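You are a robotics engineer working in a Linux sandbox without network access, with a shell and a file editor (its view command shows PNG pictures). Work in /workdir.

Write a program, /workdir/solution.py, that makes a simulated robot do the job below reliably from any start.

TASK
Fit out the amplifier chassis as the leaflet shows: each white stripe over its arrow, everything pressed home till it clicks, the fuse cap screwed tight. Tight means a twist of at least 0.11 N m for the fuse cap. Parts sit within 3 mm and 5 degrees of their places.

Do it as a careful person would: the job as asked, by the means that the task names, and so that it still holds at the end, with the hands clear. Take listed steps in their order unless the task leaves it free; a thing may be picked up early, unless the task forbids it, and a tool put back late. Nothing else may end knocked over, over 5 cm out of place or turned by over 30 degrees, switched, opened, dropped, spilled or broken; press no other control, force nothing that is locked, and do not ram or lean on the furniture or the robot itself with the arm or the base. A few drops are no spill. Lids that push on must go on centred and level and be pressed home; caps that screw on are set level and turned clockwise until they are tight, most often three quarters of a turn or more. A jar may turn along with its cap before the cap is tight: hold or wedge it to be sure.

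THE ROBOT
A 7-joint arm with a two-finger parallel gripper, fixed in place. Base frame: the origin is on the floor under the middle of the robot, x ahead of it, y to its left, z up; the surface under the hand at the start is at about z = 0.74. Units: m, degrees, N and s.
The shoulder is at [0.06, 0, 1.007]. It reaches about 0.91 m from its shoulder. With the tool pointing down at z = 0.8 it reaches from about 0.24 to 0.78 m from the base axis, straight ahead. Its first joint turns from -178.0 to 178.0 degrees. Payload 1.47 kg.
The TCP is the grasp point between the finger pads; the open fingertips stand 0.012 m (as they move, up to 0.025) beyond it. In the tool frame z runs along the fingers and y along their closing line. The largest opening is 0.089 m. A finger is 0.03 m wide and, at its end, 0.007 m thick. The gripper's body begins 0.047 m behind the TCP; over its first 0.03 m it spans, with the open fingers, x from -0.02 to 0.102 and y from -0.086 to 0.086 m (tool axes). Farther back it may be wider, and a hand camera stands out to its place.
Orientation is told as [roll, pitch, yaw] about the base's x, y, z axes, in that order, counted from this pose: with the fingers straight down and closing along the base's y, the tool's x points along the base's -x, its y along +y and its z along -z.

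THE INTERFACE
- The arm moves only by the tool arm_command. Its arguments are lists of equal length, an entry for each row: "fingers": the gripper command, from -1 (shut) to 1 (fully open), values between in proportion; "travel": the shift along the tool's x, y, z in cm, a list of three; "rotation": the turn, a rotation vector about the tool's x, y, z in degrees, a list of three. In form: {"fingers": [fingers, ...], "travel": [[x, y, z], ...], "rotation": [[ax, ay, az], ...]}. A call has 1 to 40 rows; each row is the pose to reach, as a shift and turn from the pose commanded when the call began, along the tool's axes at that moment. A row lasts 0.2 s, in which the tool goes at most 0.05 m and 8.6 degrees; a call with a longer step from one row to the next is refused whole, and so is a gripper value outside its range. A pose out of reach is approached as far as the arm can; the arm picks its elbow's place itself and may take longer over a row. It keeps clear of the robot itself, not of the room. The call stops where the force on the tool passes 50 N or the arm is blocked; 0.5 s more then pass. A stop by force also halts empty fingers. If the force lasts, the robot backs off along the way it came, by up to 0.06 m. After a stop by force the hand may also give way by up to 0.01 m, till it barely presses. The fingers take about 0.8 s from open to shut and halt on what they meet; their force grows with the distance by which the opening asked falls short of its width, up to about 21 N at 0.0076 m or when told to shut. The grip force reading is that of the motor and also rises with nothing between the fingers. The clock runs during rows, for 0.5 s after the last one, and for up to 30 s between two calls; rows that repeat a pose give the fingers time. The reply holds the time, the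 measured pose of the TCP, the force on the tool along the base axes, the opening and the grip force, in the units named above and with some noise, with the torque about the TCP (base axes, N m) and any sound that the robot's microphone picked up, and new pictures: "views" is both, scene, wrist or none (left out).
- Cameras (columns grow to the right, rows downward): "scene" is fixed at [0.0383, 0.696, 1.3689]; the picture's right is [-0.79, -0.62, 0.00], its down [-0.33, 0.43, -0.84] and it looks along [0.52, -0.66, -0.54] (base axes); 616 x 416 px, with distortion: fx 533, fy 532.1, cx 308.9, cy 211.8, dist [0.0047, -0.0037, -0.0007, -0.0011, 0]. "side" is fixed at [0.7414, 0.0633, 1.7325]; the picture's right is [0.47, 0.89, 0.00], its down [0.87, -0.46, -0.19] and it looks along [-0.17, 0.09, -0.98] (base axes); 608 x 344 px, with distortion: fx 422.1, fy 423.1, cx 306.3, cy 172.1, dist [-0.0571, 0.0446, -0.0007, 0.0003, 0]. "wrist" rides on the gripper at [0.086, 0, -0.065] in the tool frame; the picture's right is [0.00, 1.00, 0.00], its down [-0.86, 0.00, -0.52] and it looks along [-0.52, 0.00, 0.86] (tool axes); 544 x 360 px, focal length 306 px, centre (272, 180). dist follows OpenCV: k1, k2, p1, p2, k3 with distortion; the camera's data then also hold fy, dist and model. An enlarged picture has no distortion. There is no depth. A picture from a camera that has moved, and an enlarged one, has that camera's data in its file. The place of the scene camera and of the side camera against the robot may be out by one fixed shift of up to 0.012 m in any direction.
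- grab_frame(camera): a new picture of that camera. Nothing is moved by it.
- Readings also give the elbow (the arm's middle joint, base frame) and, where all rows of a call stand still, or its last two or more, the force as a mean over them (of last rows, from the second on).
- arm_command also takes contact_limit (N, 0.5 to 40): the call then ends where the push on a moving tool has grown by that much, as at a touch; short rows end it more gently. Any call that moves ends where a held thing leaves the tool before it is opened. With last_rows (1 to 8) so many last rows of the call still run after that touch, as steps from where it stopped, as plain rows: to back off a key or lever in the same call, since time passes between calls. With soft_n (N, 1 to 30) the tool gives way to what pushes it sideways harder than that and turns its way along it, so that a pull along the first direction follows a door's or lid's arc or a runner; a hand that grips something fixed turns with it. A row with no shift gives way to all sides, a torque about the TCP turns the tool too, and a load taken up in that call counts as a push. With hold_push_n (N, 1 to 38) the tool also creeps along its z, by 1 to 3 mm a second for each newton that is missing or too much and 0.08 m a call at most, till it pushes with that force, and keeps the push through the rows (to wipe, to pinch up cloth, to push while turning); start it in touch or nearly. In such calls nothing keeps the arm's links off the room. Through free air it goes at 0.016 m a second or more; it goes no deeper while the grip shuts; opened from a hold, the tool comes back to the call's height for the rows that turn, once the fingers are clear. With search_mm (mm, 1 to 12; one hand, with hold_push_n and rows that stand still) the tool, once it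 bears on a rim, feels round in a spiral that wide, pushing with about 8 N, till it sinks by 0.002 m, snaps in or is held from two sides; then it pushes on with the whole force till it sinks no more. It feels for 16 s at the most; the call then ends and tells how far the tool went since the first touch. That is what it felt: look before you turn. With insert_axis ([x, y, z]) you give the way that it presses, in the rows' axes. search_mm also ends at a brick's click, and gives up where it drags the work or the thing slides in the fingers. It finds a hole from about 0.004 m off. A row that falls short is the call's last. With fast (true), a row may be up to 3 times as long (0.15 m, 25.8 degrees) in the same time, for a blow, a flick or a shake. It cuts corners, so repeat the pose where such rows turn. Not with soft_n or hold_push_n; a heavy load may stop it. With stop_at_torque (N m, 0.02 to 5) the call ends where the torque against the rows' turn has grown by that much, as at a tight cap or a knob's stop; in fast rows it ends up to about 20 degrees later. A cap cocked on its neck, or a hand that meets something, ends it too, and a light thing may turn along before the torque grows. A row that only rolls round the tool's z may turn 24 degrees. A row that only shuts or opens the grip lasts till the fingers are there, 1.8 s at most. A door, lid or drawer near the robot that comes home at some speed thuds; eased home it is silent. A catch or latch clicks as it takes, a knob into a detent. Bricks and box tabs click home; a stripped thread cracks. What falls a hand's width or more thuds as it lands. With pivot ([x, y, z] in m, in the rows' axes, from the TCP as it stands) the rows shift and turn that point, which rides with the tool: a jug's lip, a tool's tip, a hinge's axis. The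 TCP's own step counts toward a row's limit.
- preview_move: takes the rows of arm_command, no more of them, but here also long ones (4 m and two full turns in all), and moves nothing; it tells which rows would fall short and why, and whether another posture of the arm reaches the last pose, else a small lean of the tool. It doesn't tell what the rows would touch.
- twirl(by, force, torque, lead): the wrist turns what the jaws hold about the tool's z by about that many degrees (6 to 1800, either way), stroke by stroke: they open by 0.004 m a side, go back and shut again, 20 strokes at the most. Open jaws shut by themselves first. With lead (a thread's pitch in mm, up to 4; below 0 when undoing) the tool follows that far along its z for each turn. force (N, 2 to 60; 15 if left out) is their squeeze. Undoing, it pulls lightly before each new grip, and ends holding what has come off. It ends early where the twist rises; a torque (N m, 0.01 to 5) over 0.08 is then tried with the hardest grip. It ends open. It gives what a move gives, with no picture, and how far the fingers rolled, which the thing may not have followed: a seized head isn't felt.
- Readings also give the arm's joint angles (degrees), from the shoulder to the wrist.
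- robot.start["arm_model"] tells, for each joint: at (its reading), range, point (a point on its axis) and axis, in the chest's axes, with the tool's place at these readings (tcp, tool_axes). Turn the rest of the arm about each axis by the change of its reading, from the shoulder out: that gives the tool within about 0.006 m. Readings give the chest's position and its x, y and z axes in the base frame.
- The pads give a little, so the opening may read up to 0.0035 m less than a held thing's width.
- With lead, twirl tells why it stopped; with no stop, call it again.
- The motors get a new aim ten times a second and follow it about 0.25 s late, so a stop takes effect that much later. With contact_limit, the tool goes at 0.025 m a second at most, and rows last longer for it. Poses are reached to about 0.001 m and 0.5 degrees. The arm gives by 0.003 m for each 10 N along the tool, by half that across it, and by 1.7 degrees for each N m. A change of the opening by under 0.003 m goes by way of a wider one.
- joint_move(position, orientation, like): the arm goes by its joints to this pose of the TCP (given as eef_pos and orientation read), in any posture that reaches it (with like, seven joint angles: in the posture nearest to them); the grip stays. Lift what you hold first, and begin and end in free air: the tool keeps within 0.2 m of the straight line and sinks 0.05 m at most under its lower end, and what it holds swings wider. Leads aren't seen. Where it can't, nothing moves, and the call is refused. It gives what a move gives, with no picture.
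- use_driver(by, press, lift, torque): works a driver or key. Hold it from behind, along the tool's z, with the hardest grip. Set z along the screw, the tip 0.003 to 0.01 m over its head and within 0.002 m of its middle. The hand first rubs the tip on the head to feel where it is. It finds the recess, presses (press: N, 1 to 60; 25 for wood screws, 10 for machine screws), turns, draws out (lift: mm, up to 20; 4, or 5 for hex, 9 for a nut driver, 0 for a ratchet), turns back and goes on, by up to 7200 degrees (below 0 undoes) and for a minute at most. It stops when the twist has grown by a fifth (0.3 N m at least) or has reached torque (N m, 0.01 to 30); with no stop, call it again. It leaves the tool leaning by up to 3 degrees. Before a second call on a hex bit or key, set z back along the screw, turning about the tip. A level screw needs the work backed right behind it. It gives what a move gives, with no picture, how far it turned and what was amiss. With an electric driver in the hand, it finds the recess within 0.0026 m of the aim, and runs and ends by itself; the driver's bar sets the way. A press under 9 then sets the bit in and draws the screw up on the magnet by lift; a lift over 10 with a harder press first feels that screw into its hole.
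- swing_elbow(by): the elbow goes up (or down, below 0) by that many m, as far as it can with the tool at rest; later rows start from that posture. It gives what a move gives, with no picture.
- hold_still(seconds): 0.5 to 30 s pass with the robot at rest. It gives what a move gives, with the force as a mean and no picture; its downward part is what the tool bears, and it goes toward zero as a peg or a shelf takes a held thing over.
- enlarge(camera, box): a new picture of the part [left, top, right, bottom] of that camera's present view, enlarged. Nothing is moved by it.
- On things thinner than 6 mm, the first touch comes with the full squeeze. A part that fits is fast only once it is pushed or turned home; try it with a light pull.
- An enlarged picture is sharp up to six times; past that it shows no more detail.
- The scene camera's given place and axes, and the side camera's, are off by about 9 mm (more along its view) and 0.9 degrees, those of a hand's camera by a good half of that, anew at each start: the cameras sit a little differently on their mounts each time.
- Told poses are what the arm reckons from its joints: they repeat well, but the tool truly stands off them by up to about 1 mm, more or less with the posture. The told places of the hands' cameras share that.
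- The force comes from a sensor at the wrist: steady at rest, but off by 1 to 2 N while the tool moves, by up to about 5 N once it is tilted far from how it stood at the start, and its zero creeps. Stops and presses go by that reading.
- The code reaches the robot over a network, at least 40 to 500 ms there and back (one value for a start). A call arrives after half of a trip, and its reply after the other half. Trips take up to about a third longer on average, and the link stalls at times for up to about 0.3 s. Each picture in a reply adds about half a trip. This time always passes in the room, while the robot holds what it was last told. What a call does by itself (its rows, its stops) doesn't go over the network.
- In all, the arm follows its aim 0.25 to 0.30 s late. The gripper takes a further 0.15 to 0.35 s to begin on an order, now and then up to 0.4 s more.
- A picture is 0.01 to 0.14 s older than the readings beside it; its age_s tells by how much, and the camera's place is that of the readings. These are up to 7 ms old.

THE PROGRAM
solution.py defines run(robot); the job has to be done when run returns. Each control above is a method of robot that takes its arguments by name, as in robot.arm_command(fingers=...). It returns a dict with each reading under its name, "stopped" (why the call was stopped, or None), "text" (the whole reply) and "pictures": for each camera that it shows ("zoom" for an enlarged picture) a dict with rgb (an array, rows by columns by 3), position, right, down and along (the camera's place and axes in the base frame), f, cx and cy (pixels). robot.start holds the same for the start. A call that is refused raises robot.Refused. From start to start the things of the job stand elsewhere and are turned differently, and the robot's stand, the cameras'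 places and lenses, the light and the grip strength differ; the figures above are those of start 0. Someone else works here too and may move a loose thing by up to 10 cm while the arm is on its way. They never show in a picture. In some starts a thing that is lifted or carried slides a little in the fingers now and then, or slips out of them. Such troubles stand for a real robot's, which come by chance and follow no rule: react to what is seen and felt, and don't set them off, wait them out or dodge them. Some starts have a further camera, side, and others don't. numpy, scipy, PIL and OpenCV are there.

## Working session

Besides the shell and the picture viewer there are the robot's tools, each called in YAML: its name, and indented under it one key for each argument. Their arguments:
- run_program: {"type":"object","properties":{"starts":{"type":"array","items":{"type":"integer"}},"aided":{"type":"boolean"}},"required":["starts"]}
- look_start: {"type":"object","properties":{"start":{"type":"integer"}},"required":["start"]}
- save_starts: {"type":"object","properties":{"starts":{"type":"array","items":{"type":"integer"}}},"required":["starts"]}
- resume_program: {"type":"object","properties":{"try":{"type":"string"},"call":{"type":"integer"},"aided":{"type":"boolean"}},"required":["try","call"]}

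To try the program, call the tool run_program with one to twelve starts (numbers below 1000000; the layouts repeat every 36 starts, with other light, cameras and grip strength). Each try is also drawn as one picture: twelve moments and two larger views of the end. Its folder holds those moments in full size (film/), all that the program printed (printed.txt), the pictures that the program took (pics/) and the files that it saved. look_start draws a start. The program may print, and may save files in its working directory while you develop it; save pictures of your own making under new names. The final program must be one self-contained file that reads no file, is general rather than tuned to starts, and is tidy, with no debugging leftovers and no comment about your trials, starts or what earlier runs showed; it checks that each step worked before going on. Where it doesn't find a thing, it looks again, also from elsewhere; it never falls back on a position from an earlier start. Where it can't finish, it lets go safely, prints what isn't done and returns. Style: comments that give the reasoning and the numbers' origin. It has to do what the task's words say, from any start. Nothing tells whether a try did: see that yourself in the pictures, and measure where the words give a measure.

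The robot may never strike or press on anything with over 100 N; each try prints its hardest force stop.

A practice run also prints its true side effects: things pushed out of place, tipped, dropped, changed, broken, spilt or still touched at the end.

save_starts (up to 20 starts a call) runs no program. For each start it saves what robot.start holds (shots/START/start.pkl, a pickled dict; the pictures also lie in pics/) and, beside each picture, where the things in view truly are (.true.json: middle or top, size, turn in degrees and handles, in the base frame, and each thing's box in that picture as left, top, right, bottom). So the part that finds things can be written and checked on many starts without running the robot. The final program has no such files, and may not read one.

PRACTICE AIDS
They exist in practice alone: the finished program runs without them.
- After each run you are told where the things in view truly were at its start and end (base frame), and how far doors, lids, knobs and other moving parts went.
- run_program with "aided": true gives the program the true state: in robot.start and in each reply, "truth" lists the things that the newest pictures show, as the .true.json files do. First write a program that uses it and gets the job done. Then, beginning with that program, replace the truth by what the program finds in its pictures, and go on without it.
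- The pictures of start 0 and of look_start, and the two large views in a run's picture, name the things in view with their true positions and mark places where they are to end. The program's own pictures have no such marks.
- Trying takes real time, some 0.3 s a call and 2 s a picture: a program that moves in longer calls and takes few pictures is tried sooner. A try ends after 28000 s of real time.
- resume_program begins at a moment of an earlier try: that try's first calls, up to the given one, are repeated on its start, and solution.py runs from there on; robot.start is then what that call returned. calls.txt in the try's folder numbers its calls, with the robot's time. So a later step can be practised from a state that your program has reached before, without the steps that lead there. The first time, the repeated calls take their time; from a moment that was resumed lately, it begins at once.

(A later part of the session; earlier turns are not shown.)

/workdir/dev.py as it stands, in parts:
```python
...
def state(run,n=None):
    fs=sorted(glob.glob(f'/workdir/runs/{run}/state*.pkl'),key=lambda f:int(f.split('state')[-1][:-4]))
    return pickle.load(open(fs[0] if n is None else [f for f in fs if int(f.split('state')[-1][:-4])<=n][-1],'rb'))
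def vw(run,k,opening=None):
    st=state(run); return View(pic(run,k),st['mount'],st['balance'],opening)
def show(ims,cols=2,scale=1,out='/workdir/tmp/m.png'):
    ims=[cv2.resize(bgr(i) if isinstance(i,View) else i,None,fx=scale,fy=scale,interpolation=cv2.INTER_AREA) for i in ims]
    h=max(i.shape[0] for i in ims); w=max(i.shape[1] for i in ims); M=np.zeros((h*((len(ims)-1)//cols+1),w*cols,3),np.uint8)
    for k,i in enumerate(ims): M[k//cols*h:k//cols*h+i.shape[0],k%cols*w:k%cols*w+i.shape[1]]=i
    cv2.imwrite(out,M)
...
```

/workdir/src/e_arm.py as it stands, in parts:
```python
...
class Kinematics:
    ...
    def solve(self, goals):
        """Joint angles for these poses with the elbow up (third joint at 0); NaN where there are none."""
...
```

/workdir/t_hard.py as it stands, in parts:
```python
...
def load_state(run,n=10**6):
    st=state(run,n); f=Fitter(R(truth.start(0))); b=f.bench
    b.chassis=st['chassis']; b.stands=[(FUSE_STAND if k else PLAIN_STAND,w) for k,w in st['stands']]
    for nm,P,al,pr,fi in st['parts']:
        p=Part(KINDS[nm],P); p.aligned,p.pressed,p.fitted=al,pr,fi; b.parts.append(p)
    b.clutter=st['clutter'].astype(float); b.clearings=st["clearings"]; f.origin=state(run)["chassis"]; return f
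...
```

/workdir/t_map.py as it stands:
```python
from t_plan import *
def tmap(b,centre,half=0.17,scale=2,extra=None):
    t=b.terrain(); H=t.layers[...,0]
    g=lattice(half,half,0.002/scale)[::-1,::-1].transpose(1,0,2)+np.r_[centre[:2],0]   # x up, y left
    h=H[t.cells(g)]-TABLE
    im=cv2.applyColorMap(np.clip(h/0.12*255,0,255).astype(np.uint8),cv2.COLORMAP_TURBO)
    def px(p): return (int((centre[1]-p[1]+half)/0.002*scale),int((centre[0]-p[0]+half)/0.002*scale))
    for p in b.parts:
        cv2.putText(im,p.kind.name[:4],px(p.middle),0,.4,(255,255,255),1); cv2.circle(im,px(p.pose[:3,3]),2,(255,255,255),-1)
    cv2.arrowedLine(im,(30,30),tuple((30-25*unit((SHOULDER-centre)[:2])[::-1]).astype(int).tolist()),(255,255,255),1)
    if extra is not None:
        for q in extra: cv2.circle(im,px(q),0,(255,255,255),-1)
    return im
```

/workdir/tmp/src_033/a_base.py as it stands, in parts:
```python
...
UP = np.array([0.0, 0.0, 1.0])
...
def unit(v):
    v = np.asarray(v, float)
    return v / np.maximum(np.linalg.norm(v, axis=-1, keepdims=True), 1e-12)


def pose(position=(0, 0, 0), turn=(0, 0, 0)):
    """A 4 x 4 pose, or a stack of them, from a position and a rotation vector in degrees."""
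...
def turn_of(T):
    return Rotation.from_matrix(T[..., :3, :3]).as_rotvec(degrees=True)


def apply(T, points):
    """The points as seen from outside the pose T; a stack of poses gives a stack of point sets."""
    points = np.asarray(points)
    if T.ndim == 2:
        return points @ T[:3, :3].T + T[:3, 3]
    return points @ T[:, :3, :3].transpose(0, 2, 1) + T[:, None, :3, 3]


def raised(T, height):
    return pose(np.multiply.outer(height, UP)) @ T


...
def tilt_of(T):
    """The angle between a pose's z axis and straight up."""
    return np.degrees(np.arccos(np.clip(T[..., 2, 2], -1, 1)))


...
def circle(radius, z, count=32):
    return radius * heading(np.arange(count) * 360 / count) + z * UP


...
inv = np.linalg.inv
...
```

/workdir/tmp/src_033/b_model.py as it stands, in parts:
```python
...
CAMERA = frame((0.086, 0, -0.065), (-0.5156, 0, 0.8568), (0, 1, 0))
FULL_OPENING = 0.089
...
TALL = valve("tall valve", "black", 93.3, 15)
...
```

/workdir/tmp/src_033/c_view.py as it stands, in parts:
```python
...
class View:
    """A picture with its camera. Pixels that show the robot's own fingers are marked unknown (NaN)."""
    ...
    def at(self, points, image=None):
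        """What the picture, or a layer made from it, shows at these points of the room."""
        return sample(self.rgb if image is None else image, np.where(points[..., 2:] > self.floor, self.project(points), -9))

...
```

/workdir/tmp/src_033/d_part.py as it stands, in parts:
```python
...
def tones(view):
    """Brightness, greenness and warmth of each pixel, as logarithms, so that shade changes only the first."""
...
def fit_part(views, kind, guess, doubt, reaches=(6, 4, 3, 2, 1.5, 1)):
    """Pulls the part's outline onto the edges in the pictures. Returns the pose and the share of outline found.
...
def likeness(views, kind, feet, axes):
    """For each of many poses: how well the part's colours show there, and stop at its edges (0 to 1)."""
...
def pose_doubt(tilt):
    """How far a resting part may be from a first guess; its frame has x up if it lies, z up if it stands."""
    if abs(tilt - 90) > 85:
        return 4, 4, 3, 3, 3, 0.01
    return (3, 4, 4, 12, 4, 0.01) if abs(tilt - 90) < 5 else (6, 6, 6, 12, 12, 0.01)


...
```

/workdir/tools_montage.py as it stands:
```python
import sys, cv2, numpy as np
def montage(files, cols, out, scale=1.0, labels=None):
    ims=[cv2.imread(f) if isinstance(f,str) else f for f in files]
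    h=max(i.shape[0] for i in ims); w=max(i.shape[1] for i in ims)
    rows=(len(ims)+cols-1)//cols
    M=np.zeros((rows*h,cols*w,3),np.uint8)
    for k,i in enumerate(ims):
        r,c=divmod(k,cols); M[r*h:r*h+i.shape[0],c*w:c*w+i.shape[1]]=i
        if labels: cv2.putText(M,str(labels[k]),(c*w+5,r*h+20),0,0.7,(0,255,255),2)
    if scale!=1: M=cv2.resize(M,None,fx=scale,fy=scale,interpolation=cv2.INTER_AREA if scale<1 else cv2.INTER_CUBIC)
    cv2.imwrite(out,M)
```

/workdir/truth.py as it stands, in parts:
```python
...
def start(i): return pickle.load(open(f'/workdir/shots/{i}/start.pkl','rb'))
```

run_program:
  starts: [864,865,866,867,868,869,870,871,872,873,874,875]
  aided: true

```text
start 864: the program ran to its end; ended at 1242 s after 431 calls; force stops 0; side effects: none; picture: runs/035_start864/film.png
truly, at the start (base frame, m): amplifier chassis middle [0.56, 0.103, 0.798], turned -90.0 degrees; fuse middle [0.42, 0.318, 0.759], turned 87.0 degrees; short valve middle [0.434, -0.044, 0.755], turned -2.0 degrees; short valve middle [0.37, 0.227, 0.776], turned 93.0 degrees; tall valve middle [0.712, 0.389, 0.756], turned -100.0 degrees; tall valve middle [0.354, -0.148, 0.755], turned 87.0 degrees; rectifier valve middle [0.706, 0.042, 0.756], turned -5.0 degrees; capacitor can middle [0.554, -0.14, 0.787], turned -114.0 degrees; valve shield middle [0.38, 0.097, 0.779], turned 4.0 degrees; fuse cap middle [0.439, 0.019, 0.752], turned -149.0 degrees; valve stand middle [0.554, -0.14, 0.749], turned -92.0 degrees
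truly, at the end (base frame, m): amplifier chassis middle [0.56, 0.103, 0.798], turned -90.0 degrees; short valve middle [0.529, 0.163, 0.835], turned -91.0 degrees; short valve middle [0.529, 0.228, 0.835], turned -90.0 degrees; tall valve middle [0.529, 0.043, 0.846], turned -91.0 degrees; tall valve middle [0.529, 0.103, 0.846], turned -91.0 degrees; rectifier valve middle [0.529, -0.017, 0.841], turned -91.0 degrees; capacitor can middle [0.609, 0.161, 0.842], turned -90.0 degrees; valve shield middle [0.529, 0.228, 0.837], turned -176.0 degrees; fuse cap middle [0.609, 0.228, 0.823], turned -111.0 degrees; valve stand middle [0.554, -0.139, 0.749], turned -92.0 degrees; leaflet middle [0.857, 0.069, 0.873], turned -90.0 degrees; valve stand middle [0.52, 0.313, 0.749], turned -93.0 degrees
calls 431 pics 114 cpu 156 []

start 865: the program ran to its end; ended at 1116 s after 473 calls; force stops 0; side effects: none; picture: runs/035_start865/film.png
truly, at the start (base frame, m): amplifier chassis middle [0.517, -0.136, 0.798], turned -90.0 degrees; fuse middle [0.407, 0.081, 0.759], turned 90.0 degrees; short valve middle [0.359, -0.419, 0.776], turned 19.0 degrees; short valve middle [0.627, 0.153, 0.776], turned -107.0 degrees; tall valve middle [0.342, -0.069, 0.756], turned -87.0 degrees; tall valve middle [0.478, -0.451, 0.755], turned -91.0 degrees; rectifier valve middle [0.466, 0.154, 0.756], turned 84.0 degrees; capacitor can middle [0.477, -0.345, 0.787], turned -110.0 degrees; valve shield middle [0.342, -0.264, 0.779], turned -68.0 degrees; fuse cap middle [0.374, -0.126, 0.752], turned -119.0 degrees; valve stand middle [0.507, 0.081, 0.749], turned -90.0 degrees; blue power lead middle [0.445, 0.281, 0.742]; blue power plug middle [0.558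, 0.255, 0.746], turned -90.0 degrees; blue power plug middle [0.558, 0.307, 0.746], turned -90.0 degrees; red patch lead middle [0.427, 0.392, 0.743]; red patch plug middle [0.553, 0.366, 0.747], turned -90.0 degrees
truly, at the end (base frame, m): amplifier chassis middle [0.516, -0.136, 0.798], turned -90.0 degrees; short valve middle [0.486, -0.076, 0.835], turned -90.0 degrees; short valve middle [0.486, -0.011, 0.835], turned -90.0 degrees; tall valve middle [0.485, -0.196, 0.846], turned -91.0 degrees; tall valve middle [0.485, -0.136, 0.846], turned -90.0 degrees; rectifier valve middle [0.485, -0.256, 0.841], turned -90.0 degrees; capacitor can middle [0.566, -0.078, 0.842], turned -90.0 degrees; valve shield middle [0.486, -0.011, 0.837], turned -38.0 degrees; fuse cap middle [0.566, -0.011, 0.823], turned -103.0 degrees; valve stand middle [0.477, -0.345, 0.749], turned -88.0 degrees; leaflet middle [0.844, -0.094, 0.873], turned -100.0 degrees; valve stand middle [0.507, 0.081, 0.749], turned -90.0 degrees
calls 473 pics 143 cpu 187 ['143:the capacitor slipped out of the fingers']

start 866: the program ran to its end; ended at 1053 s after 415 calls; force stops 0; side effects: none; picture: runs/035_start866/film.png
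truly, at the start (base frame, m): amplifier chassis middle [0.58, -0.18, 0.798], turned -86.0 degrees; fuse middle [0.419, 0.048, 0.759], turned 87.0 degrees; short valve middle [0.42, -0.301, 0.776], turned -83.0 degrees; short valve middle [0.408, 0.165, 0.776], turned -39.0 degrees; tall valve middle [0.365, -0.037, 0.756], turned -42.0 degrees; tall valve middle [0.415, -0.167, 0.756], turned 3.0 degrees; rectifier valve middle [0.395, -0.094, 0.755], turned 118.0 degrees; capacitor can middle [0.612, -0.495, 0.757], turned 176.0 degrees; valve shield middle [0.331, -0.307, 0.779], turned -57.0 degrees; fuse cap middle [0.325, 0.118, 0.752], turned 74.0 degrees; valve stand middle [0.519, 0.043, 0.749], turned -93.0 degrees; valve stand middle [0.548, -0.402, 0.749], turned -92.0 degrees; blue power plug middle [0.558, 0.205, 0.746], turned -90.0 degrees; leaflet middle [0.826, -0.196, 0.873], turned -98.0 degrees; blue power lead middle [0.445, 0.231, 0.742]
truly, at the end (base frame, m): amplifier chassis middle [0.58, -0.18, 0.798], turned -86.0 degrees; short valve middle [0.545, -0.123, 0.835], turned -86.0 degrees; short valve middle [0.54, -0.058, 0.835], turned -86.0 degrees; tall valve middle [0.553, -0.242, 0.846], turned -86.0 degrees; tall valve middle [0.549, -0.182, 0.846], turned -86.0 degrees; rectifier valve middle [0.557, -0.302, 0.841], turned -86.0 degrees; capacitor can middle [0.625, -0.119, 0.842], turned -85.0 degrees; valve shield middle [0.54, -0.058, 0.837], turned 127.0 degrees; fuse cap middle [0.62, -0.052, 0.823], turned -6.0 degrees; valve stand middle [0.547, -0.401, 0.749], turned -92.0 degrees; leaflet middle [0.826, -0.196, 0.873], turned -98.0 degrees; valve stand middle [0.519, 0.043, 0.749], turned -93.0 degrees
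calls 415 pics 118 cpu 159 []

start 867: the program ran to its end; ended at 1388 s after 578 calls; force stops 0; side effects: none; picture: runs/035_start867/film.png
truly, at the start (base frame, m): amplifier chassis middle [0.602, 0.298, 0.798], turned -43.0 degrees; fuse middle [0.294, 0.35, 0.759], turned 136.0 degrees; short valve middle [0.593, -0.044, 0.776], turned 148.0 degrees; short valve middle [0.474, 0.244, 0.776], turned 73.0 degrees; tall valve middle [0.388, 0.281, 0.756], turned -173.0 degrees; tall valve middle [0.771, 0.03, 0.756], turned -137.0 degrees; rectifier valve middle [0.45, 0.099, 0.756], turned -138.0 degrees; capacitor can middle [0.528, 0.158, 0.757], turned 1.0 degrees; valve shield middle [0.525, 0.02, 0.779], turned 11.0 degrees; fuse cap middle [0.342, 0.506, 0.752], turned 26.0 degrees
truly, at the end (base frame, m): amplifier chassis middle [0.602, 0.298, 0.798], turned -43.0 degrees; short valve middle [0.537, 0.317, 0.835], turned -42.0 degrees; short valve middle [0.49, 0.361, 0.835], turned -43.0 degrees; tall valve middle [0.581, 0.275, 0.846], turned -43.0 degrees; tall valve middle [0.625, 0.234, 0.846], turned -43.0 degrees; rectifier valve middle [0.668, 0.193, 0.841], turned -44.0 degrees; capacitor can middle [0.594, 0.373, 0.842], turned -43.0 degrees; valve shield middle [0.49, 0.361, 0.837], turned 88.0 degrees; fuse cap middle [0.545, 0.419, 0.823], turned -170.0 degrees; valve stand middle [0.71, 0.11, 0.749], turned -45.0 degrees; leaflet middle [0.779, 0.497, 0.873], turned -39.0 degrees; red t-shirt middle [0.959, -0.121, 0.742], its own corners (two of the hem, then the upper outer ends) [[1.005, -0.403, 0.742], [1.24, -0.167, 0.742], [1.055, 0.137, 0.741], [0.699, -0.219, 0.743]], the middle of its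 top edge [0.815, 0.022, 0.742], 100% lying open; red t-shirt middle [0.989, -0.102, 0.746], its own corners (two of the hem, then the upper outer ends) [[1.02, -0.385, 0.748], [1.267, -0.163, 0.742], [1.099, 0.151, 0.742], [0.726, -0.186, 0.747]], the middle of its top edge [0.854, 0.048, 0.747], 100% lying open
calls 578 pics 195 cpu 319 ['297:the tall valve is not where it was thought to be', '399:the tall valve is not where it was thought to be', '457:the tall valve is not where it was thought to be']

start 868: the program ran to its end; ended at 1167 s after 442 calls; force stops 0; side effects: none; picture: runs/035_start868/film.png
truly, at the start (base frame, m): amplifier chassis middle [0.666, 0.21, 0.798], turned 47.0 degrees; fuse middle [0.435, 0.316, 0.759], turned 136.0 degrees; short valve middle [0.679, -0.091, 0.776], turned 8.0 degrees; short valve middle [0.597, 0.365, 0.776], turned -137.0 degrees; tall valve middle [0.546, 0.281, 0.756], turned -65.0 degrees; tall valve middle [0.876, 0.209, 0.756], turned -162.0 degrees; rectifier valve middle [0.465, 0.489, 0.756], turned -161.0 degrees; capacitor can middle [0.749, 0.095, 0.757], turned -179.0 degrees; valve shield middle [0.645, -0.003, 0.779], turned -122.0 degrees; fuse cap middle [0.325, 0.284, 0.752], turned -111.0 degrees; valve stand middle [0.505, 0.388, 0.749], turned -44.0 degrees; blue power lead middle [0.293, 0.478, 0.742]; blue power plug middle [0.391, 0.539, 0.746], turned -45.0 degrees; blue power plug middle [0.354, 0.576, 0.746], turned -45.0 degrees; red patch plug middle [0.309, 0.614, 0.747], turned -45.0 degrees; red patch lead middle [0.202, 0.544, 0.743]
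truly, at the end (base frame, m): amplifier chassis middle [0.666, 0.21, 0.798], turned 47.0 degrees; short valve middle [0.648, 0.145, 0.835], turned 48.0 degrees; short valve middle [0.603, 0.097, 0.835], turned 47.0 degrees; tall valve middle [0.73, 0.232, 0.846], turned 47.0 degrees; tall valve middle [0.689, 0.188, 0.846], turned 46.0 degrees; rectifier valve middle [0.771, 0.276, 0.841], turned 47.0 degrees; capacitor can middle [0.591, 0.201, 0.842], turned 48.0 degrees; valve shield middle [0.603, 0.097, 0.837], turned -121.0 degrees; fuse cap middle [0.545, 0.152, 0.823], turned -117.0 degrees; leaflet middle [0.927, 0.428, 0.873], turned -51.0 degrees; valve stand middle [0.505, 0.388, 0.749], turned -44.0 degrees; valve stand middle [0.811, 0.039, 0.749], turned -46.0 degrees
calls 442 pics 122 cpu 184 []

start 869: the program ran to its end; ended at 1034 s after 371 calls; force stops 0; side effects: none; picture: runs/035_start869/film.png
truly, at the start (base frame, m): amplifier chassis middle [0.446, 0.313, 0.798], turned -40.0 degrees; short valve middle [0.639, 0.337, 0.776], turned -34.0 degrees; short valve middle [0.161, 0.448, 0.776], turned -94.0 degrees; tall valve middle [0.26, 0.248, 0.756], turned -72.0 degrees; tall valve middle [0.614, 0.031, 0.756], turned -137.0 degrees; rectifier valve middle [0.313, 0.603, 0.756], turned 120.0 degrees; capacitor can middle [0.662, 0.077, 0.757], turned -25.0 degrees; valve shield middle [0.368, 0.181, 0.779], turned -127.0 degrees; fuse cap middle [0.136, 0.33, 0.752], turned 31.0 degrees; valve stand middle [0.266, 0.451, 0.749], turned -45.0 degrees; blue power plug middle [0.179, 0.61, 0.746], turned -45.0 degrees; blue power lead middle [0.081, 0.549, 0.742]
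truly, at the end (base frame, m): amplifier chassis middle [0.445, 0.313, 0.798], turned -40.0 degrees; short valve middle [0.38, 0.328, 0.835], turned -40.0 degrees; short valve middle [0.33, 0.37, 0.835], turned -39.0 degrees; tall valve middle [0.471, 0.251, 0.846], turned -41.0 degrees; tall valve middle [0.425, 0.29, 0.846], turned -41.0 degrees; rectifier valve middle [0.517, 0.212, 0.841], turned -40.0 degrees; capacitor can middle [0.433, 0.388, 0.842], turned -40.0 degrees; valve shield middle [0.33, 0.37, 0.837], turned -137.0 degrees; fuse cap middle [0.382, 0.431, 0.823], turned -47.0 degrees; valve stand middle [0.581, 0.108, 0.749], turned -47.0 degrees; leaflet middle [0.592, 0.59, 0.873], turned -48.0 degrees; valve stand middle [0.266, 0.451, 0.749], turned -45.0 degrees
calls 371 pics 106 cpu 148 []

start 870: the program ran to its end; ended at 969 s after 388 calls; force stops 0; side effects: none; picture: runs/035_start870/film.png
truly, at the start (base frame, m): amplifier chassis middle [0.622, -0.19, 0.798], turned -91.0 degrees; fuse middle [0.457, 0.031, 0.759], turned 90.0 degrees; short valve middle [0.596, -0.476, 0.776], turned -92.0 degrees; short valve middle [0.556, 0.12, 0.776], turned 161.0 degrees; tall valve middle [0.41, -0.222, 0.756], turned 26.0 degrees; tall valve middle [0.761, -0.437, 0.756], turned -83.0 degrees; rectifier valve middle [0.751, 0.018, 0.756], turned 93.0 degrees; capacitor can middle [0.442, -0.332, 0.757], turned 175.0 degrees; valve shield middle [0.485, -0.154, 0.779], turned -72.0 degrees; fuse cap middle [0.436, -0.092, 0.752], turned -143.0 degrees; blue power lead middle [0.495, 0.231, 0.742]; valve stand middle [0.557, 0.031, 0.749], turned -90.0 degrees; red patch lead middle [0.477, 0.342, 0.743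]; blue power plug middle [0.608, 0.205, 0.746], turned -90.0 degrees
truly, at the end (base frame, m): amplifier chassis middle [0.622, -0.19, 0.798], turned -91.0 degrees; short valve middle [0.593, -0.13, 0.835], turned -92.0 degrees; short valve middle [0.594, -0.065, 0.835], turned -92.0 degrees; tall valve middle [0.591, -0.19, 0.846], turned -92.0 degrees; tall valve middle [0.59, -0.25, 0.846], turned -91.0 degrees; rectifier valve middle [0.588, -0.31, 0.841], turned -92.0 degrees; capacitor can middle [0.672, -0.133, 0.842], turned -91.0 degrees; valve shield middle [0.594, -0.065, 0.837], turned -134.0 degrees; fuse cap middle [0.674, -0.066, 0.823], turned -107.0 degrees; valve stand middle [0.557, -0.425, 0.749], turned -90.0 degrees; leaflet middle [0.878, -0.124, 0.873], turned -95.0 degrees; valve stand middle [0.557, 0.031, 0.749], turned -90.0 degrees
calls 388 pics 109 cpu 155 []

start 871: the program ran to its end; ended at 535 s after 203 calls; force stops 0; side effects: none; picture: runs/035_start871/film.png
truly, at the start (base frame, m): amplifier chassis middle [0.623, 0.351, 0.798], turned -37.0 degrees; fuse middle [0.375, 0.427, 0.759], turned 146.0 degrees; short valve middle [0.396, 0.2, 0.776], turned 23.0 degrees; short valve middle [0.217, 0.445, 0.776], turned -48.0 degrees; tall valve middle [0.378, 0.305, 0.756], turned 55.0 degrees; tall valve middle [0.553, 0.101, 0.756], turned -97.0 degrees; rectifier valve middle [0.283, 0.354, 0.756], turned -126.0 degrees; capacitor can middle [0.716, 0.038, 0.757], turned -31.0 degrees; valve shield middle [0.486, 0.253, 0.779], turned 32.0 degrees; fuse cap middle [0.52, 0.205, 0.752], turned -67.0 degrees
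truly, at the end (base frame, m): amplifier chassis middle [0.623, 0.351, 0.798], turned -37.0 degrees; short valve middle [0.396, 0.2, 0.776], turned 23.0 degrees; short valve middle [0.217, 0.445, 0.776], turned -48.0 degrees; tall valve middle [0.378, 0.305, 0.756], turned 55.0 degrees; tall valve middle [0.553, 0.101, 0.756], turned -97.0 degrees; rectifier valve middle [0.283, 0.354, 0.756], turned -126.0 degrees; capacitor can middle [0.412, 0.481, 0.787], turned 148.0 degrees; valve shield middle [0.486, 0.253, 0.779], turned 32.0 degrees; fuse cap middle [0.552, 0.465, 0.823], turned -125.0 degrees; valve stand middle [0.431, 0.51, 0.749], turned -34.0 degrees; leaflet middle [0.793, 0.527, 0.873], turned -46.0 degrees; blue power plug middle [0.32, 0.61, 0.746], turned -45.0 degrees; blue power plug middle [0.283, 0.647, 0.746], turned -45.0 degrees; blue power lead middle [0.222, 0.549, 0.742]; valve stand middle [0.73, 0.129, 0.749], turned -45.0 degrees
calls 203 pics 49 cpu 84 ['158:the arm did not arrive (None)', '161:the arm did not arrive (None)', '171:the arm did not arrive (None)', '177:the arm did not arrive (None)', '184:the arm did not arrive (None)', '190:the arm did not arrive (None)', '197:the arm did not arrive (None)', '203:the arm did not arrive (None)']

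start 872: the program ran to its end; ended at 1020 s after 380 calls; force stops 0; side effects: none; picture: runs/035_start872/film.png
truly, at the start (base frame, m): amplifier chassis middle [0.534, 0.36, 0.798], turned -44.0 degrees; fuse middle [0.266, 0.38, 0.759], turned 135.0 degrees; short valve middle [0.432, 0.237, 0.776], turned 141.0 degrees; short valve middle [0.304, 0.541, 0.776], turned -60.0 degrees; tall valve middle [0.23, 0.501, 0.756], turned 176.0 degrees; tall valve middle [0.794, 0.233, 0.756], turned 23.0 degrees; rectifier valve middle [0.186, 0.451, 0.755], turned -174.0 degrees; capacitor can middle [0.507, 0.093, 0.757], turned -53.0 degrees; valve shield middle [0.433, 0.154, 0.779], turned -29.0 degrees; fuse cap middle [0.329, 0.305, 0.752], turned 147.0 degrees; valve stand middle [0.659, 0.129, 0.749], turned -45.0 degrees
truly, at the end (base frame, m): amplifier chassis middle [0.534, 0.36, 0.798], turned -44.0 degrees; short valve middle [0.469, 0.379, 0.835], turned -43.0 degrees; short valve middle [0.422, 0.424, 0.835], turned -44.0 degrees; tall valve middle [0.512, 0.337, 0.846], turned -44.0 degrees; tall valve middle [0.556, 0.296, 0.846], turned -44.0 degrees; rectifier valve middle [0.599, 0.254, 0.841], turned -44.0 degrees; capacitor can middle [0.526, 0.435, 0.842], turned -44.0 degrees; valve shield middle [0.422, 0.424, 0.837], turned -118.0 degrees; fuse cap middle [0.478, 0.482, 0.823], turned 24.0 degrees; valve stand middle [0.657, 0.128, 0.749], turned -45.0 degrees; leaflet middle [0.7, 0.557, 0.873], turned -38.0 degrees; valve stand middle [0.337, 0.451, 0.749], turned -45.0 degrees
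calls 380 pics 109 cpu 155 []

start 873: the program ran to its end; ended at 1144 s after 422 calls; force stops 0; side effects: none; picture: runs/035_start873/film.png
truly, at the start (base frame, m): amplifier chassis middle [0.465, 0.327, 0.798], turned -45.0 degrees; fuse middle [0.171, 0.331, 0.759], turned 134.0 degrees; short valve middle [0.467, 0.01, 0.776], turned 41.0 degrees; short valve middle [0.343, 0.166, 0.776], turned -111.0 degrees; tall valve middle [0.314, 0.245, 0.756], turned -10.0 degrees; tall valve middle [0.775, 0.256, 0.756], turned 165.0 degrees; rectifier valve middle [0.508, 0.465, 0.756], turned 55.0 degrees; capacitor can middle [0.465, 0.129, 0.757], turned 147.0 degrees; valve shield middle [0.391, 0.095, 0.779], turned -106.0 degrees; fuse cap middle [0.254, 0.297, 0.752], turned 110.0 degrees; valve stand middle [0.588, 0.129, 0.749], turned -45.0 degrees; valve stand middle [0.244, 0.4, 0.749], turned -46.0 degrees
truly, at the end (base frame, m): amplifier chassis middle [0.464, 0.327, 0.798], turned -45.0 degrees; short valve middle [0.354, 0.394, 0.835], turned -45.0 degrees; short valve middle [0.4, 0.348, 0.835], turned -45.0 degrees; tall valve middle [0.443, 0.305, 0.846], turned -45.0 degrees; tall valve middle [0.485, 0.263, 0.846], turned -44.0 degrees; rectifier valve middle [0.527, 0.221, 0.841], turned -45.0 degrees; capacitor can middle [0.458, 0.403, 0.842], turned -47.0 degrees; valve shield middle [0.354, 0.394, 0.837], turned -122.0 degrees; fuse cap middle [0.411, 0.45, 0.823], turned 11.0 degrees; valve stand middle [0.586, 0.127, 0.749], turned -45.0 degrees; leaflet middle [0.653, 0.559, 0.873], turned -41.0 degrees; valve stand middle [0.244, 0.4, 0.749], turned -46.0 degrees
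calls 422 pics 119 cpu 165 []

start 874: the program ran to its end; ended at 1225 s after 439 calls; force stops 0; side effects: none; picture: runs/035_start874/film.png
truly, at the start (base frame, m): amplifier chassis middle [0.496, 0.368, 0.798], turned -46.0 degrees; fuse middle [0.195, 0.38, 0.759], turned 135.0 degrees; short valve middle [0.467, 0.22, 0.776], turned 154.0 degrees; short valve middle [0.198, 0.54, 0.776], turned -22.0 degrees; tall valve middle [0.282, 0.597, 0.756], turned -172.0 degrees; tall valve middle [0.709, 0.248, 0.756], turned -143.0 degrees; rectifier valve middle [0.277, 0.259, 0.756], turned -66.0 degrees; capacitor can middle [0.36, 0.172, 0.757], turned -3.0 degrees; valve shield middle [0.46, 0.13, 0.779], turned -43.0 degrees; fuse cap middle [0.312, 0.362, 0.752], turned 88.0 degrees; valve stand middle [0.592, 0.122, 0.749], turned -47.0 degrees
truly, at the end (base frame, m): amplifier chassis middle [0.496, 0.368, 0.798], turned -46.0 degrees; short valve middle [0.432, 0.389, 0.835], turned -46.0 degrees; short valve middle [0.387, 0.436, 0.835], turned -46.0 degrees; tall valve middle [0.474, 0.346, 0.846], turned -46.0 degrees; tall valve middle [0.516, 0.303, 0.846], turned -46.0 degrees; rectifier valve middle [0.557, 0.26, 0.841], turned -46.0 degrees; capacitor can middle [0.491, 0.444, 0.842], turned -45.0 degrees; valve shield middle [0.387, 0.436, 0.837], turned -179.0 degrees; fuse cap middle [0.444, 0.492, 0.823], turned -30.0 degrees; valve stand middle [0.592, 0.122, 0.749], turned -47.0 degrees; leaflet middle [0.661, 0.558, 0.873], turned -43.0 degrees; valve stand middle [0.266, 0.451, 0.749], turned -45.0 degrees
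calls 439 pics 121 cpu 167 []

start 875: the program ran to its end; ended at 1428 s after 521 calls; force stops 0; side effects: none; picture: runs/035_start875/film.png
truly, at the start (base frame, m): amplifier chassis middle [0.637, 0.184, 0.798], turned -47.0 degrees; short valve middle [0.572, -0.092, 0.776], turned -40.0 degrees; short valve middle [0.415, 0.397, 0.776], turned -167.0 degrees; tall valve middle [0.308, 0.354, 0.756], turned 142.0 degrees; tall valve middle [0.876, 0.099, 0.756], turned -126.0 degrees; rectifier valve middle [0.489, 0.502, 0.756], turned -68.0 degrees; capacitor can middle [0.479, 0.108, 0.757], turned -133.0 degrees; valve shield middle [0.592, 0.0, 0.779], turned -134.0 degrees; fuse cap middle [0.493, 0.004, 0.752], turned 91.0 degrees; valve stand middle [0.406, 0.288, 0.749], turned -44.0 degrees; blue power plug middle [0.32, 0.469, 0.746], turned -45.0 degrees; blue power lead middle [0.222, 0.408, 0.742]; blue power plug middle [0.283, 0.505, 0.746], turned -45.0 degrees; red patch plug middle [0.238, 0.544, 0.747], turned -45.0 degrees; red patch lead middle [0.131, 0.473, 0.743]
truly, at the end (base frame, m): amplifier chassis middle [0.636, 0.184, 0.798], turned -46.0 degrees; short valve middle [0.528, 0.253, 0.835], turned -47.0 degrees; short valve middle [0.573, 0.206, 0.835], turned -47.0 degrees; tall valve middle [0.655, 0.119, 0.846], turned -46.0 degrees; tall valve middle [0.614, 0.162, 0.846], turned -46.0 degrees; rectifier valve middle [0.697, 0.075, 0.841], turned -47.0 degrees; capacitor can middle [0.632, 0.259, 0.842], turned -46.0 degrees; valve shield middle [0.528, 0.253, 0.837], turned 90.0 degrees; fuse cap middle [0.586, 0.308, 0.823], turned 174.0 degrees; valve stand middle [0.727, -0.011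, 0.749], turned -46.0 degrees; leaflet middle [0.841, 0.365, 0.873], turned -52.0 degrees; red t-shirt middle [0.994, -0.227, 0.742], its own corners (two of the hem, then the upper outer ends) [[1.04, -0.509, 0.742], [1.276, -0.274, 0.742], [1.091, 0.031, 0.741], [0.734, -0.325, 0.743]], the middle of its top edge [0.851, -0.084, 0.742], 100% lying open
calls 521 pics 153 cpu 197 ['396:the rectifier is not where it was thought to be']
```

```bash
cd /workdir; awk '$1>=122 && $1<=185' runs/035_start871/log.txt | tr -s ' ' | cut -c1-260; echo; ./lg 867 285 520 | grep -E "stock|locate|plan|approach|picked|!!|==" | cut -c1-200
```

```text
 123 342 p43 twirl ['fingers rolled: 150.0', 'strokes: 2'] [46.4, 49.3, -5.2, 64.6, 4.3, 66.2, 75.3]
 125 356 p43 twirl ['fingers rolled: 150.0', 'strokes: 2'] [46.2, 49.4, -4.7, 64.5, 4.0, 66.2, 74.8]
 127 374 p43 twirl ['fingers rolled: 11.0', 'strokes: 2', 'stopped: the twist at the wrist rose to the torque asked for'] [32.5, 50.1, 18.0, 65.4, -14.8, 66.2, -43.4]
 128 375 p43 [683 77] == step capacitor
 132 386 p45 locate capacitor sc 0.80 0.38 err[ 0. -0.9 0.3] tilt 90.4/90 dir 0.0 [716. 37. 757.]
 132 386 p45 plan 7.4 pick 2.2 lean 75 hole [412. 481. 744.]
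 138 404 p46 approach share 0.64 [-0.4 -0.3 -0. ] err[-0.4 -1.2 0.3] tilt 90.4/90 dir 0.0 open 12 miss [ 0.1 0.1 -0. ] [ -0.9 62.2 -10.3 53.9 32. 79.3 106.6]
 140 408 p46 picked w 34.0
 143 417 p47 held err[-0.2 -0.9 0.7] tilt 0.2/1
 143 417 p47 sight [-0.1 0.1 0. ] 0.88
 145 421 p47 probe aim [0. 0.] at [ 0.2 -0.2 17.4] F [ 0.3 -1.4 -1.9] 
 146 425 p47 probe aim [0. 0.] at [0.4 0.2 0.9] F [ 0.6 -1.2 -0.7] stop 
 146 425 p47 feel hole True probes 1.0
 152 442 p48 swing_elbow [] [58.7, 45.5, -10.9, 59.5, 154.1, -50.8, 90.2]
 153 445 p48 arm_command ['out of reach, approached as far as the arm can: row 6 (row 6: the arm is stretched; short by 0.002 m and 7.0 d'] [51.2, 62.9, -1.9, 27.4, 155.6, -70.7, 116.2]
 154 446 p48 swing_elbow [] [51.2, 62.8, -2.0, 27.4, 155.6, -70.7, 116.2]
 155 448 p48 arm_command ['out of reach, approached as far as the arm can: row 5 (row 5: the arm is stretched; short by 0.002 m and 4.0 d'] [50.8, 65.0, -1.0, 23.6, 155.4, -72.8, 119.1]
 156 450 p48 swing_elbow [] [51.0, 62.7, -1.1, 27.7, 155.1, -71.0, 120.0]
 157 451 p48 arm_command ['out of reach, approached as far as the arm can: row 5 (row 5: the arm is stretched; short by 0.002 m and 7.0 d'] [50.7, 63.9, 0.3, 25.4, 153.5, -71.8, 116.8]
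 158 453 p48 swing_elbow [] [50.6, 61.0, 1.0, 30.9, 152.6, -69.3, 117.8]
 158 453 p48 !! go the arm did not arrive (None)
 159 456 p48 arm_command ['out of reach, approached as far as the arm can: row 13 (row 13: joint 5, 7 at its end (1 is at the shoulder); '] [38.2, 5.2, -4.0, 86.6, 176.4, -58.4, 174.6]
 160 458 p48 arm_command ['out of reach, approached as far as the arm can: row 5 (row 5: joint 5, 7 at its end (1 is at the shoulder); sh'] [37.3, 5.3, -3.1, 86.5, 176.4, -58.5, 174.5]
 161 461 p48 arm_command ['out of reach, approached as far as the arm can: row 8 (row 8: joint 5, 7 at its end (1 is at the shoulder); sh'] [34.4, 5.6, 0.0, 86.3, 176.4, -58.6, 174.2]
 161 461 p48 !! go the arm did not arrive (None)
 163 467 p48 joint_move [] [31.1, -26.5, 0.8, 129.3, 0.6, 46.2, -0.6]
 163 467 p48 by_joints True [ 31.1 -26.5 0.8 129.3 0.6 46.2 -0.6]
 166 478 p49 arm_command ['out of reach, approached as far as the arm can: row 20 (row 20: joint 7 at its end (1 is at the shoulder); sho'] [114.1, 85.1, -97.5, 107.3, 87.5, 52.5, 175.7]
 167 479 p49 swing_elbow [] [114.2, 83.8, -96.7, 107.3, 86.6, 51.4, 175.6]
 168 481 p49 arm_command ['out of reach, approached as far as the arm can: row 5 (row 5: joint 7 at its end (1 is at the shoulder); short'] [113.8, 87.8, -99.1, 107.7, 89.9, 54.4, 175.2]
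 169 482 p49 swing_elbow [] [114.5, 84.5, -97.0, 107.8, 87.4, 51.1, 175.4]
 170 484 p49 arm_command ['out of reach, approached as far as the arm can: row 7 (row 7: joint 7 at its end (1 is at the shoulder); short'] [113.9, 87.4, -98.9, 107.9, 89.8, 53.9, 175.0]
 171 485 p49 swing_elbow [] [114.2, 85.6, -97.7, 107.9, 88.4, 52.2, 175.0]
 171 485 p49 !! go the arm did not arrive (None)
 172 487 p49 arm_command ['out of reach, approached as far as the arm can: row 2 (row 2: joint 7 at its end (1 is at the shoulder); short'] [114.2, 85.7, -97.7, 107.9, 88.5, 52.2, 175.0]
 173 488 p49 swing_elbow [] [114.2, 85.7, -97.7, 107.9, 88.5, 52.2, 175.0]
 174 490 p49 arm_command ['out of reach, approached as far as the arm can: row 5 (row 5: joint 7 at its end (1 is at the shoulder); short'] [114.2, 85.7, -97.7, 107.9, 88.5, 52.2, 175.0]
 175 491 p49 swing_elbow [] [114.2, 85.7, -97.7, 107.9, 88.5, 52.2, 175.0]
 176 493 p49 arm_command ['out of reach, approached as far as the arm can: row 7 (row 7: joint 7 at its end (1 is at the shoulder); short'] [114.2, 85.7, -97.7, 107.9, 88.5, 52.2, 175.0]
 177 494 p49 swing_elbow [] [114.2, 85.7, -97.7, 107.9, 88.5, 52.2, 175.0]
 177 494 p49 !! go the arm did not arrive (None)
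 178 495 p49 arm_command ['out of reach, approached as far as the arm can: row 1 (row 1: joint 7 at its end (1 is at the shoulder); short'] [112.7, 87.6, -103.4, 106.5, 88.7, 58.5, 175.3]
 179 497 p49 arm_command ['out of reach, approached as far as the arm can: row 2 (row 2: joint 7 at its end (1 is at the shoulder); short'] [112.7, 87.5, -103.4, 106.5, 88.7, 58.5, 175.3]
 180 498 p49 swing_elbow [] [112.7, 87.5, -103.4, 106.5, 88.7, 58.5, 175.3]
 181 500 p49 arm_command ['out of reach, approached as far as the arm can: row 5 (row 5: joint 7 at its end (1 is at the shoulder); short'] [112.7, 87.5, -103.4, 106.5, 88.7, 58.5, 175.3]
 182 502 p49 swing_elbow [] [113.0, 86.2, -102.5, 106.5, 87.6, 57.2, 175.4]
 183 504 p49 arm_command ['out of reach, approached as far as the arm can: row 8 (row 8: joint 7 at its end (1 is at the shoulder); short'] [112.3, 89.0, -104.4, 106.5, 89.9, 60.0, 175.3]
 184 505 p49 swing_elbow [] [112.7, 87.7, -103.5, 106.5, 88.9, 58.7, 175.3]
 184 505 p49 !! go the arm did not arrive (None)
 185 507 p49 arm_command ['out of reach, approached as far as the arm can: row 2 (row 2: joint 7 at its end (1 is at the shoulder); short'] [112.6, 87.7, -103.5, 106.5, 88.9, 58.7, 175.3]

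 297 772 p84 !! locate the tall valve is not where it was thought to be
 352 848 p111 [1326 177] stock [('rectif', 90), ('tall v', 89), ('tall v', 20)] missing [] 2
 356 886 p113 locate tall valve sc 0.63 0.39 err[2.3 2.1 0.8] tilt 88.7/91 dir -1.0 [390. 283. 757.]
 356 886 p113 plan 6.0 pick 1.2 lean 65 hole [649. 48. 744.]
 361 900 p114 approach share 0.70 [-0.3 0.2 0. ] err[1.9 2.4 0.8] tilt 88.7/91 dir -1.0 open 12 miss [-0.1 -0. 0.9] [ 48.2 24.9 1.4 117.6 -20.6 56.6 -32.3]
 363 904 p114 picked w 30.0
 378 942 p117 locate tall valve sc 0.54 0.53 err[2.4 1. 0.1] tilt 0.0/0 stripe -0.3 aligned [648. 49. 791.]
 378 942 p117 plan 0.3 pick 0.3 lean 0 socket [583. 278. 800.]
 382 957 p118 approach share 0.66 [ 0.1 0.5 -0. ] err[2.5 1.5 0.1] tilt 0.0/0 open 12 miss [ 0. -0.3 0.4] [ -5.4 34. 11.9 97.8 -8.8 48.9 -86.2]
 384 961 p118 picked w 29.2
 395 988 p121 locate tall valve sc 0.59 0.59 err[1.4 2. 0.2] tilt 0.0/0 stripe -0.4 aligned [582. 277. 846.]
 395 988 p121 [1477 191] == step tall valve
 399 1000 p123 !! locate the tall valve is not where it was thought to be
 453 1072 p150 [1605 243] stock [('rectif', 89), ('tall v', 2)] missing [] 2
 457 1115 p152 !! locate the tall valve is not where it was thought to be
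 512 1190 p179 [1755 297] stock [('rectif', 88), ('tall v', 0)] missing [] 2
 516 1228 p181 locate tall valve sc 0.53 0.53 err[2.5 2. 0.1] tilt 0.0/0 stripe -0.2 aligned [435. 498. 791.]
 516 1228 p181 plan 0.4 pick 0.4 lean 0 socket [627. 236. 800.]
```

```bash
cd /workdir && cat t_hard.py | head -30; sed -n 146,167p runs/035_start871/calls.txt | paste -sd' '; ./px <<'E'
from t_hard import *
np.set_printoptions(precision=0,suppress=True)
f=load_state('035_start871',128); K=f.arm.kinematics
for k in (47,48,49):
    T=View(pic('035_start871',k)).told@inv(CAMERA)
    print(k,T[:3,3]*1e3,180-tilt_of(T)); print(K.solve(raised(T,np.array([0,.025,.05,.09,.14]))))
E
```

```text
from t_map import *
def load_state(run,n=10**6):
    st=state(run,n); f=Fitter(R(truth.start(0))); b=f.bench
    b.chassis=st['chassis']; b.stands=[(FUSE_STAND if k else PLAIN_STAND,w) for k,w in st['stands']]
    for nm,P,al,pr,fi in st['parts']:
        p=Part(KINDS[nm],P); p.aligned,p.pressed,p.fitted=al,pr,fi; b.parts.append(p)
    b.clutter=st['clutter'].astype(float); b.clearings=st["clearings"]; f.origin=state(run)["chassis"]; return f
HARD={737:(TALL,(.508,.46)),751:(TALL,(.8,.391)),745:(CAPACITOR,(.903,.204)),749:(CAPACITOR,(.341,-.695))}
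def hard(s,n=10**6):
    f=load_state('022_start%d'%s,n); k,xy=HARD[s]
    return f,min((p for p in f.bench.parts if p.kind is k),key=lambda p:norm(p.middle[:2]-xy))
146 425.3 s arm_command 147 426.8 s arm_command 148 428.6 s arm_command 149 434.1 s arm_command 150 434.4 s enlarge 151 441.2 s arm_command 152 442.4 s swing_elbow 153 444.8 s arm_command 154 446.2 s swing_elbow 155 448.3 s arm_command 156 449.6 s swing_elbow 157 451.4 s arm_command 158 452.7 s swing_elbow 159 456.3 s arm_command 160 458.2 s arm_command 161 460.7 s arm_command 162 462.0 s arm_command 163 467.2 s joint_move 164 471.6 s arm_command 165 471.9 s enlarge 166 477.6 s arm_command 167 478.8 s swing_elbow
47 [398. 463. 844.] 75.03665108339085
[[ 56.  45.   0. 136.   5. -76.  -0.]
 [ 56.  40.   0. 139.   5. -73.  -0.]
 [ 56.  34.   0. 141.   5. -70.  -1.]
 [ 56.  26.   0. 143.   5. -64.  -1.]
 [ 57.  16.   0. 145.   6. -56.  -2.]]
48 [377. 409. 880.] 41.561509676721016
[[  60.    7.    0.  148.   27.  -17.   72.]
 [  42.    4.    0.  134.  -99.   -4. -176.]
 [  43.   -2.    0.  142.  -62.   -3.  148.]
 [  49.   -8.    0.  145.  -25.    2.  115.]
 [  52.  -14.    0.  142.  -13.   11.  105.]]
49 [377. 410. 880.] 41.728615751242614
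[[  60.    7.    0.  148.   27.  -18.   73.]
 [  42.    4.    0.  134. -100.   -4. -174.]
 [  43.   -1.    0.  141.  -64.   -3.  151.]
 [  49.   -8.    0.  145.  -26.    2.  116.]
 [  52.  -14.    0.  142.  -13.   11.  106.]]
```

```bash
cd /workdir && ./lg 867 268 298 | cut -c1-200; ./px <<'E'
from dev import *
print(np.array(truth.start(0)['arm_model']['range']))
r='035_start867'
show([vw(r,k) for k in (83,84,122,123,151,152,180,181)],4,0.62)
for n in (395,):
    for p in state(r,n)['parts']: print(p[0],(p[1][:3,3]*1e3).round(),round(tilt_of(p[1])))
E
```

```text
 270 701 p77 joint_move [] [28.3, -26.4, 0.6, 129.3, 0.6, 46.0, -0.1]
 270 701 p77 by_joints True [ 28.3 -26.4 0.6 129.3 0.6 46. -0.1]
 274 711 p79 locate tall valve sc 0.61 0.28 err[2.5 2.4 1.7] tilt 87.0/89 dir 3.0 [773. 32. 758.]
 274 711 p79 plan 7.5 pick 2.3 lean 75 hole [435. 498. 744.]
 279 724 p80 approach share 0.70 [-0.9 0.4 -0. ] err[1.6 2.7 1.7] tilt 87.0/89 dir 3.0 open 12 miss [ 0.1 -0.5 0.6] [ 0.9 63.2 -11.7 53.6 36.8 65.9 20.7]
 281 728 p80 picked w 30.0
 283 734 p81 held err[2.5 3.5 2.4] tilt 0.2/2
 283 734 p81 sight [-0. 0. 0.] 0.07
 285 738 p81 probe aim [0. 0.] at [-0.9 -0.4 17.9] F [ 0.5 -0.3 0.6] 
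 286 740 p81 probe aim [0. 0.] at [-0.3 0. 11.4] F [ 0.5 -0.4 2. ] stop 
 288 748 p81 probe aim [1.4 1.7] at [1.9 1.5 3.3] F [ 0.3 -0.3 1.5] stop 
 288 748 p81 feel hole True probes 2.0
 297 772 p84 !! locate the tall valve is not where it was thought to be
[[-175.  175.]
 [-116.  118.]
 [-175.  175.]
 [  -3.  181.]
 [-175.  175.]
 [ -95.  178.]
 [-175.  175.]]
capacitor can [595. 375. 799.] 0
valve shield [492. 363. 797.] 0
short valve [537. 318. 799.] 2
short valve [491. 363. 799.] 0
fuse cap [546. 422. 813.] 0
fuse [547. 421. 798.] 0
rectifier valve [481.  70. 755.] 90
tall valve [582. 277. 800.] 0
tall valve [ 220. -158.  736.] 20
```

View /workdir/tmp/m.png

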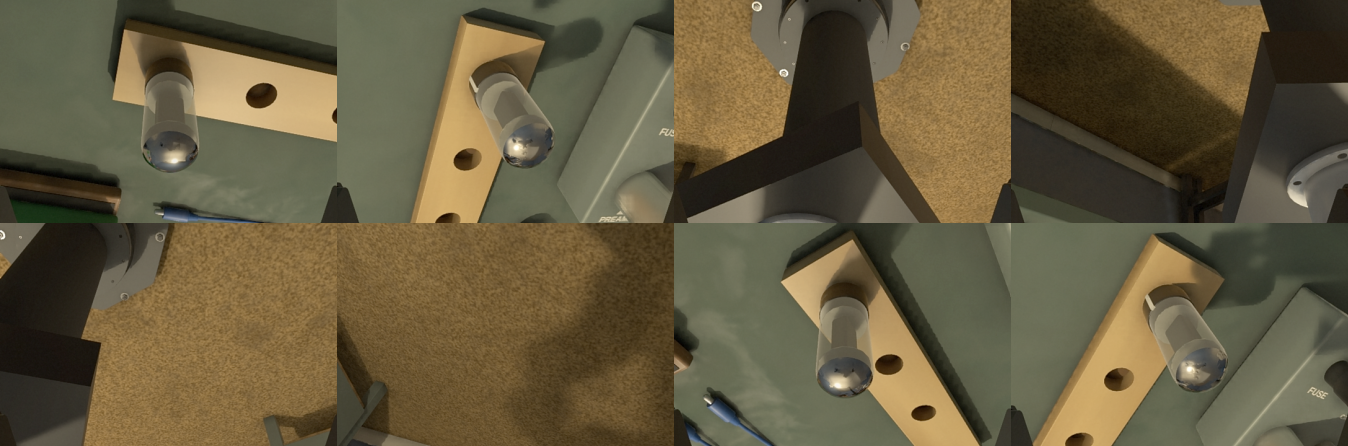

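```bash
cd /workdir && ./lg 867 0 130 | grep -E "locate|sight|stock" | cut -c1-150; ./px <<'E'
from dev import *
r='035_start867'
st=state(r); print('balance',st['balance'],'mount',st['mount'][:3,3]*1e3,turn_of(st['mount']))
for ks in ((82,83),(83,84),(82,83,84),(180,181)):
    V=[vw(r,k,FULL_OPENING) for k in ks]
    for v in V: v.floor=.758
    g=pose((.435,.498,.7445))
    w,e=fit_part(V,TALL,g,pose_doubt(0)); print(ks,'edges %.2f'%e,'like',likeness(V,TALL,w[None,:3,3],w[None,:3,2]),w[:3,3]*1e3)
    for v in V:
        f=unit((v.eye-w[:3,3])*(1,1,0)); ac=np.cross(UP,f)
        print('   base',np.round(np.mean([v.at(w[:3,3]+z*UP+.012*f+y*ac,tones(v)) for z in (.018,.022,.028) for y in (-.01,.01)],0),2),'glass',np.round(np.mean([v.at(w[:3,3]+z*UP+.012*f+y*ac,tones(v)) for z in (.04,.06,.075) for y in (-.01,.01)],0),2),'dome',np.round(v.at(apply(w,circle(.01,.088,8)),tones(v)).mean(0),2))
E
```

```text
 66 115 p30 [425 66] stock [('capaci', 91), ('rectif', 89), ('shield', 0), ('short ', 1), ('short ', 0), ('tall v', 89), ('fuse c', 1), ('tall v', 88)
 70 153 p32 locate fuse sc 0.78 0.78 err[2.5 2.6 0. ] tilt 0.0/0 aligned [296. 353. 759.]
 78 170 p34 sight [-0.6 -0.4 0. ] 
 91 204 p36 locate fuse sc 0.52 0.53 err[ 1.7 2.3 -0.5] tilt 0.0/0 aligned [547. 421. 814.]
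 95 213 p38 locate fuse cap sc 0.54 0.50 err[1.4 2.1 0.2] tilt 0.0/0 aligned [343. 508. 752.]
 105 238 p40 sight [-2.5 0.7 0. ] 
 114 256 p42 locate fuse cap sc 0.47 0.48 err[ 0.5 2.5 -0.5] tilt 0.0/0 aligned [546. 422. 825.]
balance [[4.149  0.1821 0.2677]
 [1.     0.9628 1.    ]] mount [ 0.5931  3.1997 13.6699] [-0.3173 -0.0437  0.4799]
(82, 83) edges 0.66 like [0.3104] [432.9319 499.1294 744.0149]
   base [-0.34  0.01  0.74] glass [ 0.24 -0.07  0.09] dome [-0.01 -0.14 -0.17]
   base [-1.01  0.02  0.84] glass [ 0.22 -0.07  0.11] dome [-0.22 -0.13 -0.19]
(83, 84) edges 0.68 like [0.4164] [435.2189 497.7766 744.522 ]
   base [-0.98  0.01  0.8 ] glass [ 0.24 -0.07  0.1 ] dome [-0.18 -0.14 -0.19]
   base [-0.13 -0.03  0.52] glass [ 0.31 -0.08  0.14] dome [-0.2  -0.14 -0.18]
(82, 83, 84) edges 0.57 like [0.286] [435.3596 498.4079 745.5987]
   base [-0.57  0.    0.7 ] glass [ 0.25 -0.07  0.09] dome [ 0.02 -0.13 -0.16]
   base [-1.    0.02  0.82] glass [ 0.24 -0.07  0.1 ] dome [-0.18 -0.07 -0.11]
   base [-0.18 -0.02  0.53] glass [ 0.32 -0.08  0.14] dome [-0.14 -0.14 -0.18]
(180, 181) edges 0.74 like [0.5168] [435.8709 497.7535 744.4722]
   base [-0.95  0.01  0.74] glass [ 0.35 -0.07  0.15] dome [-0.24 -0.15 -0.23]
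   base [-0.55  0.    0.68] glass [ 0.31 -0.08  0.13] dome [-0.13 -0.13 -0.16]
```

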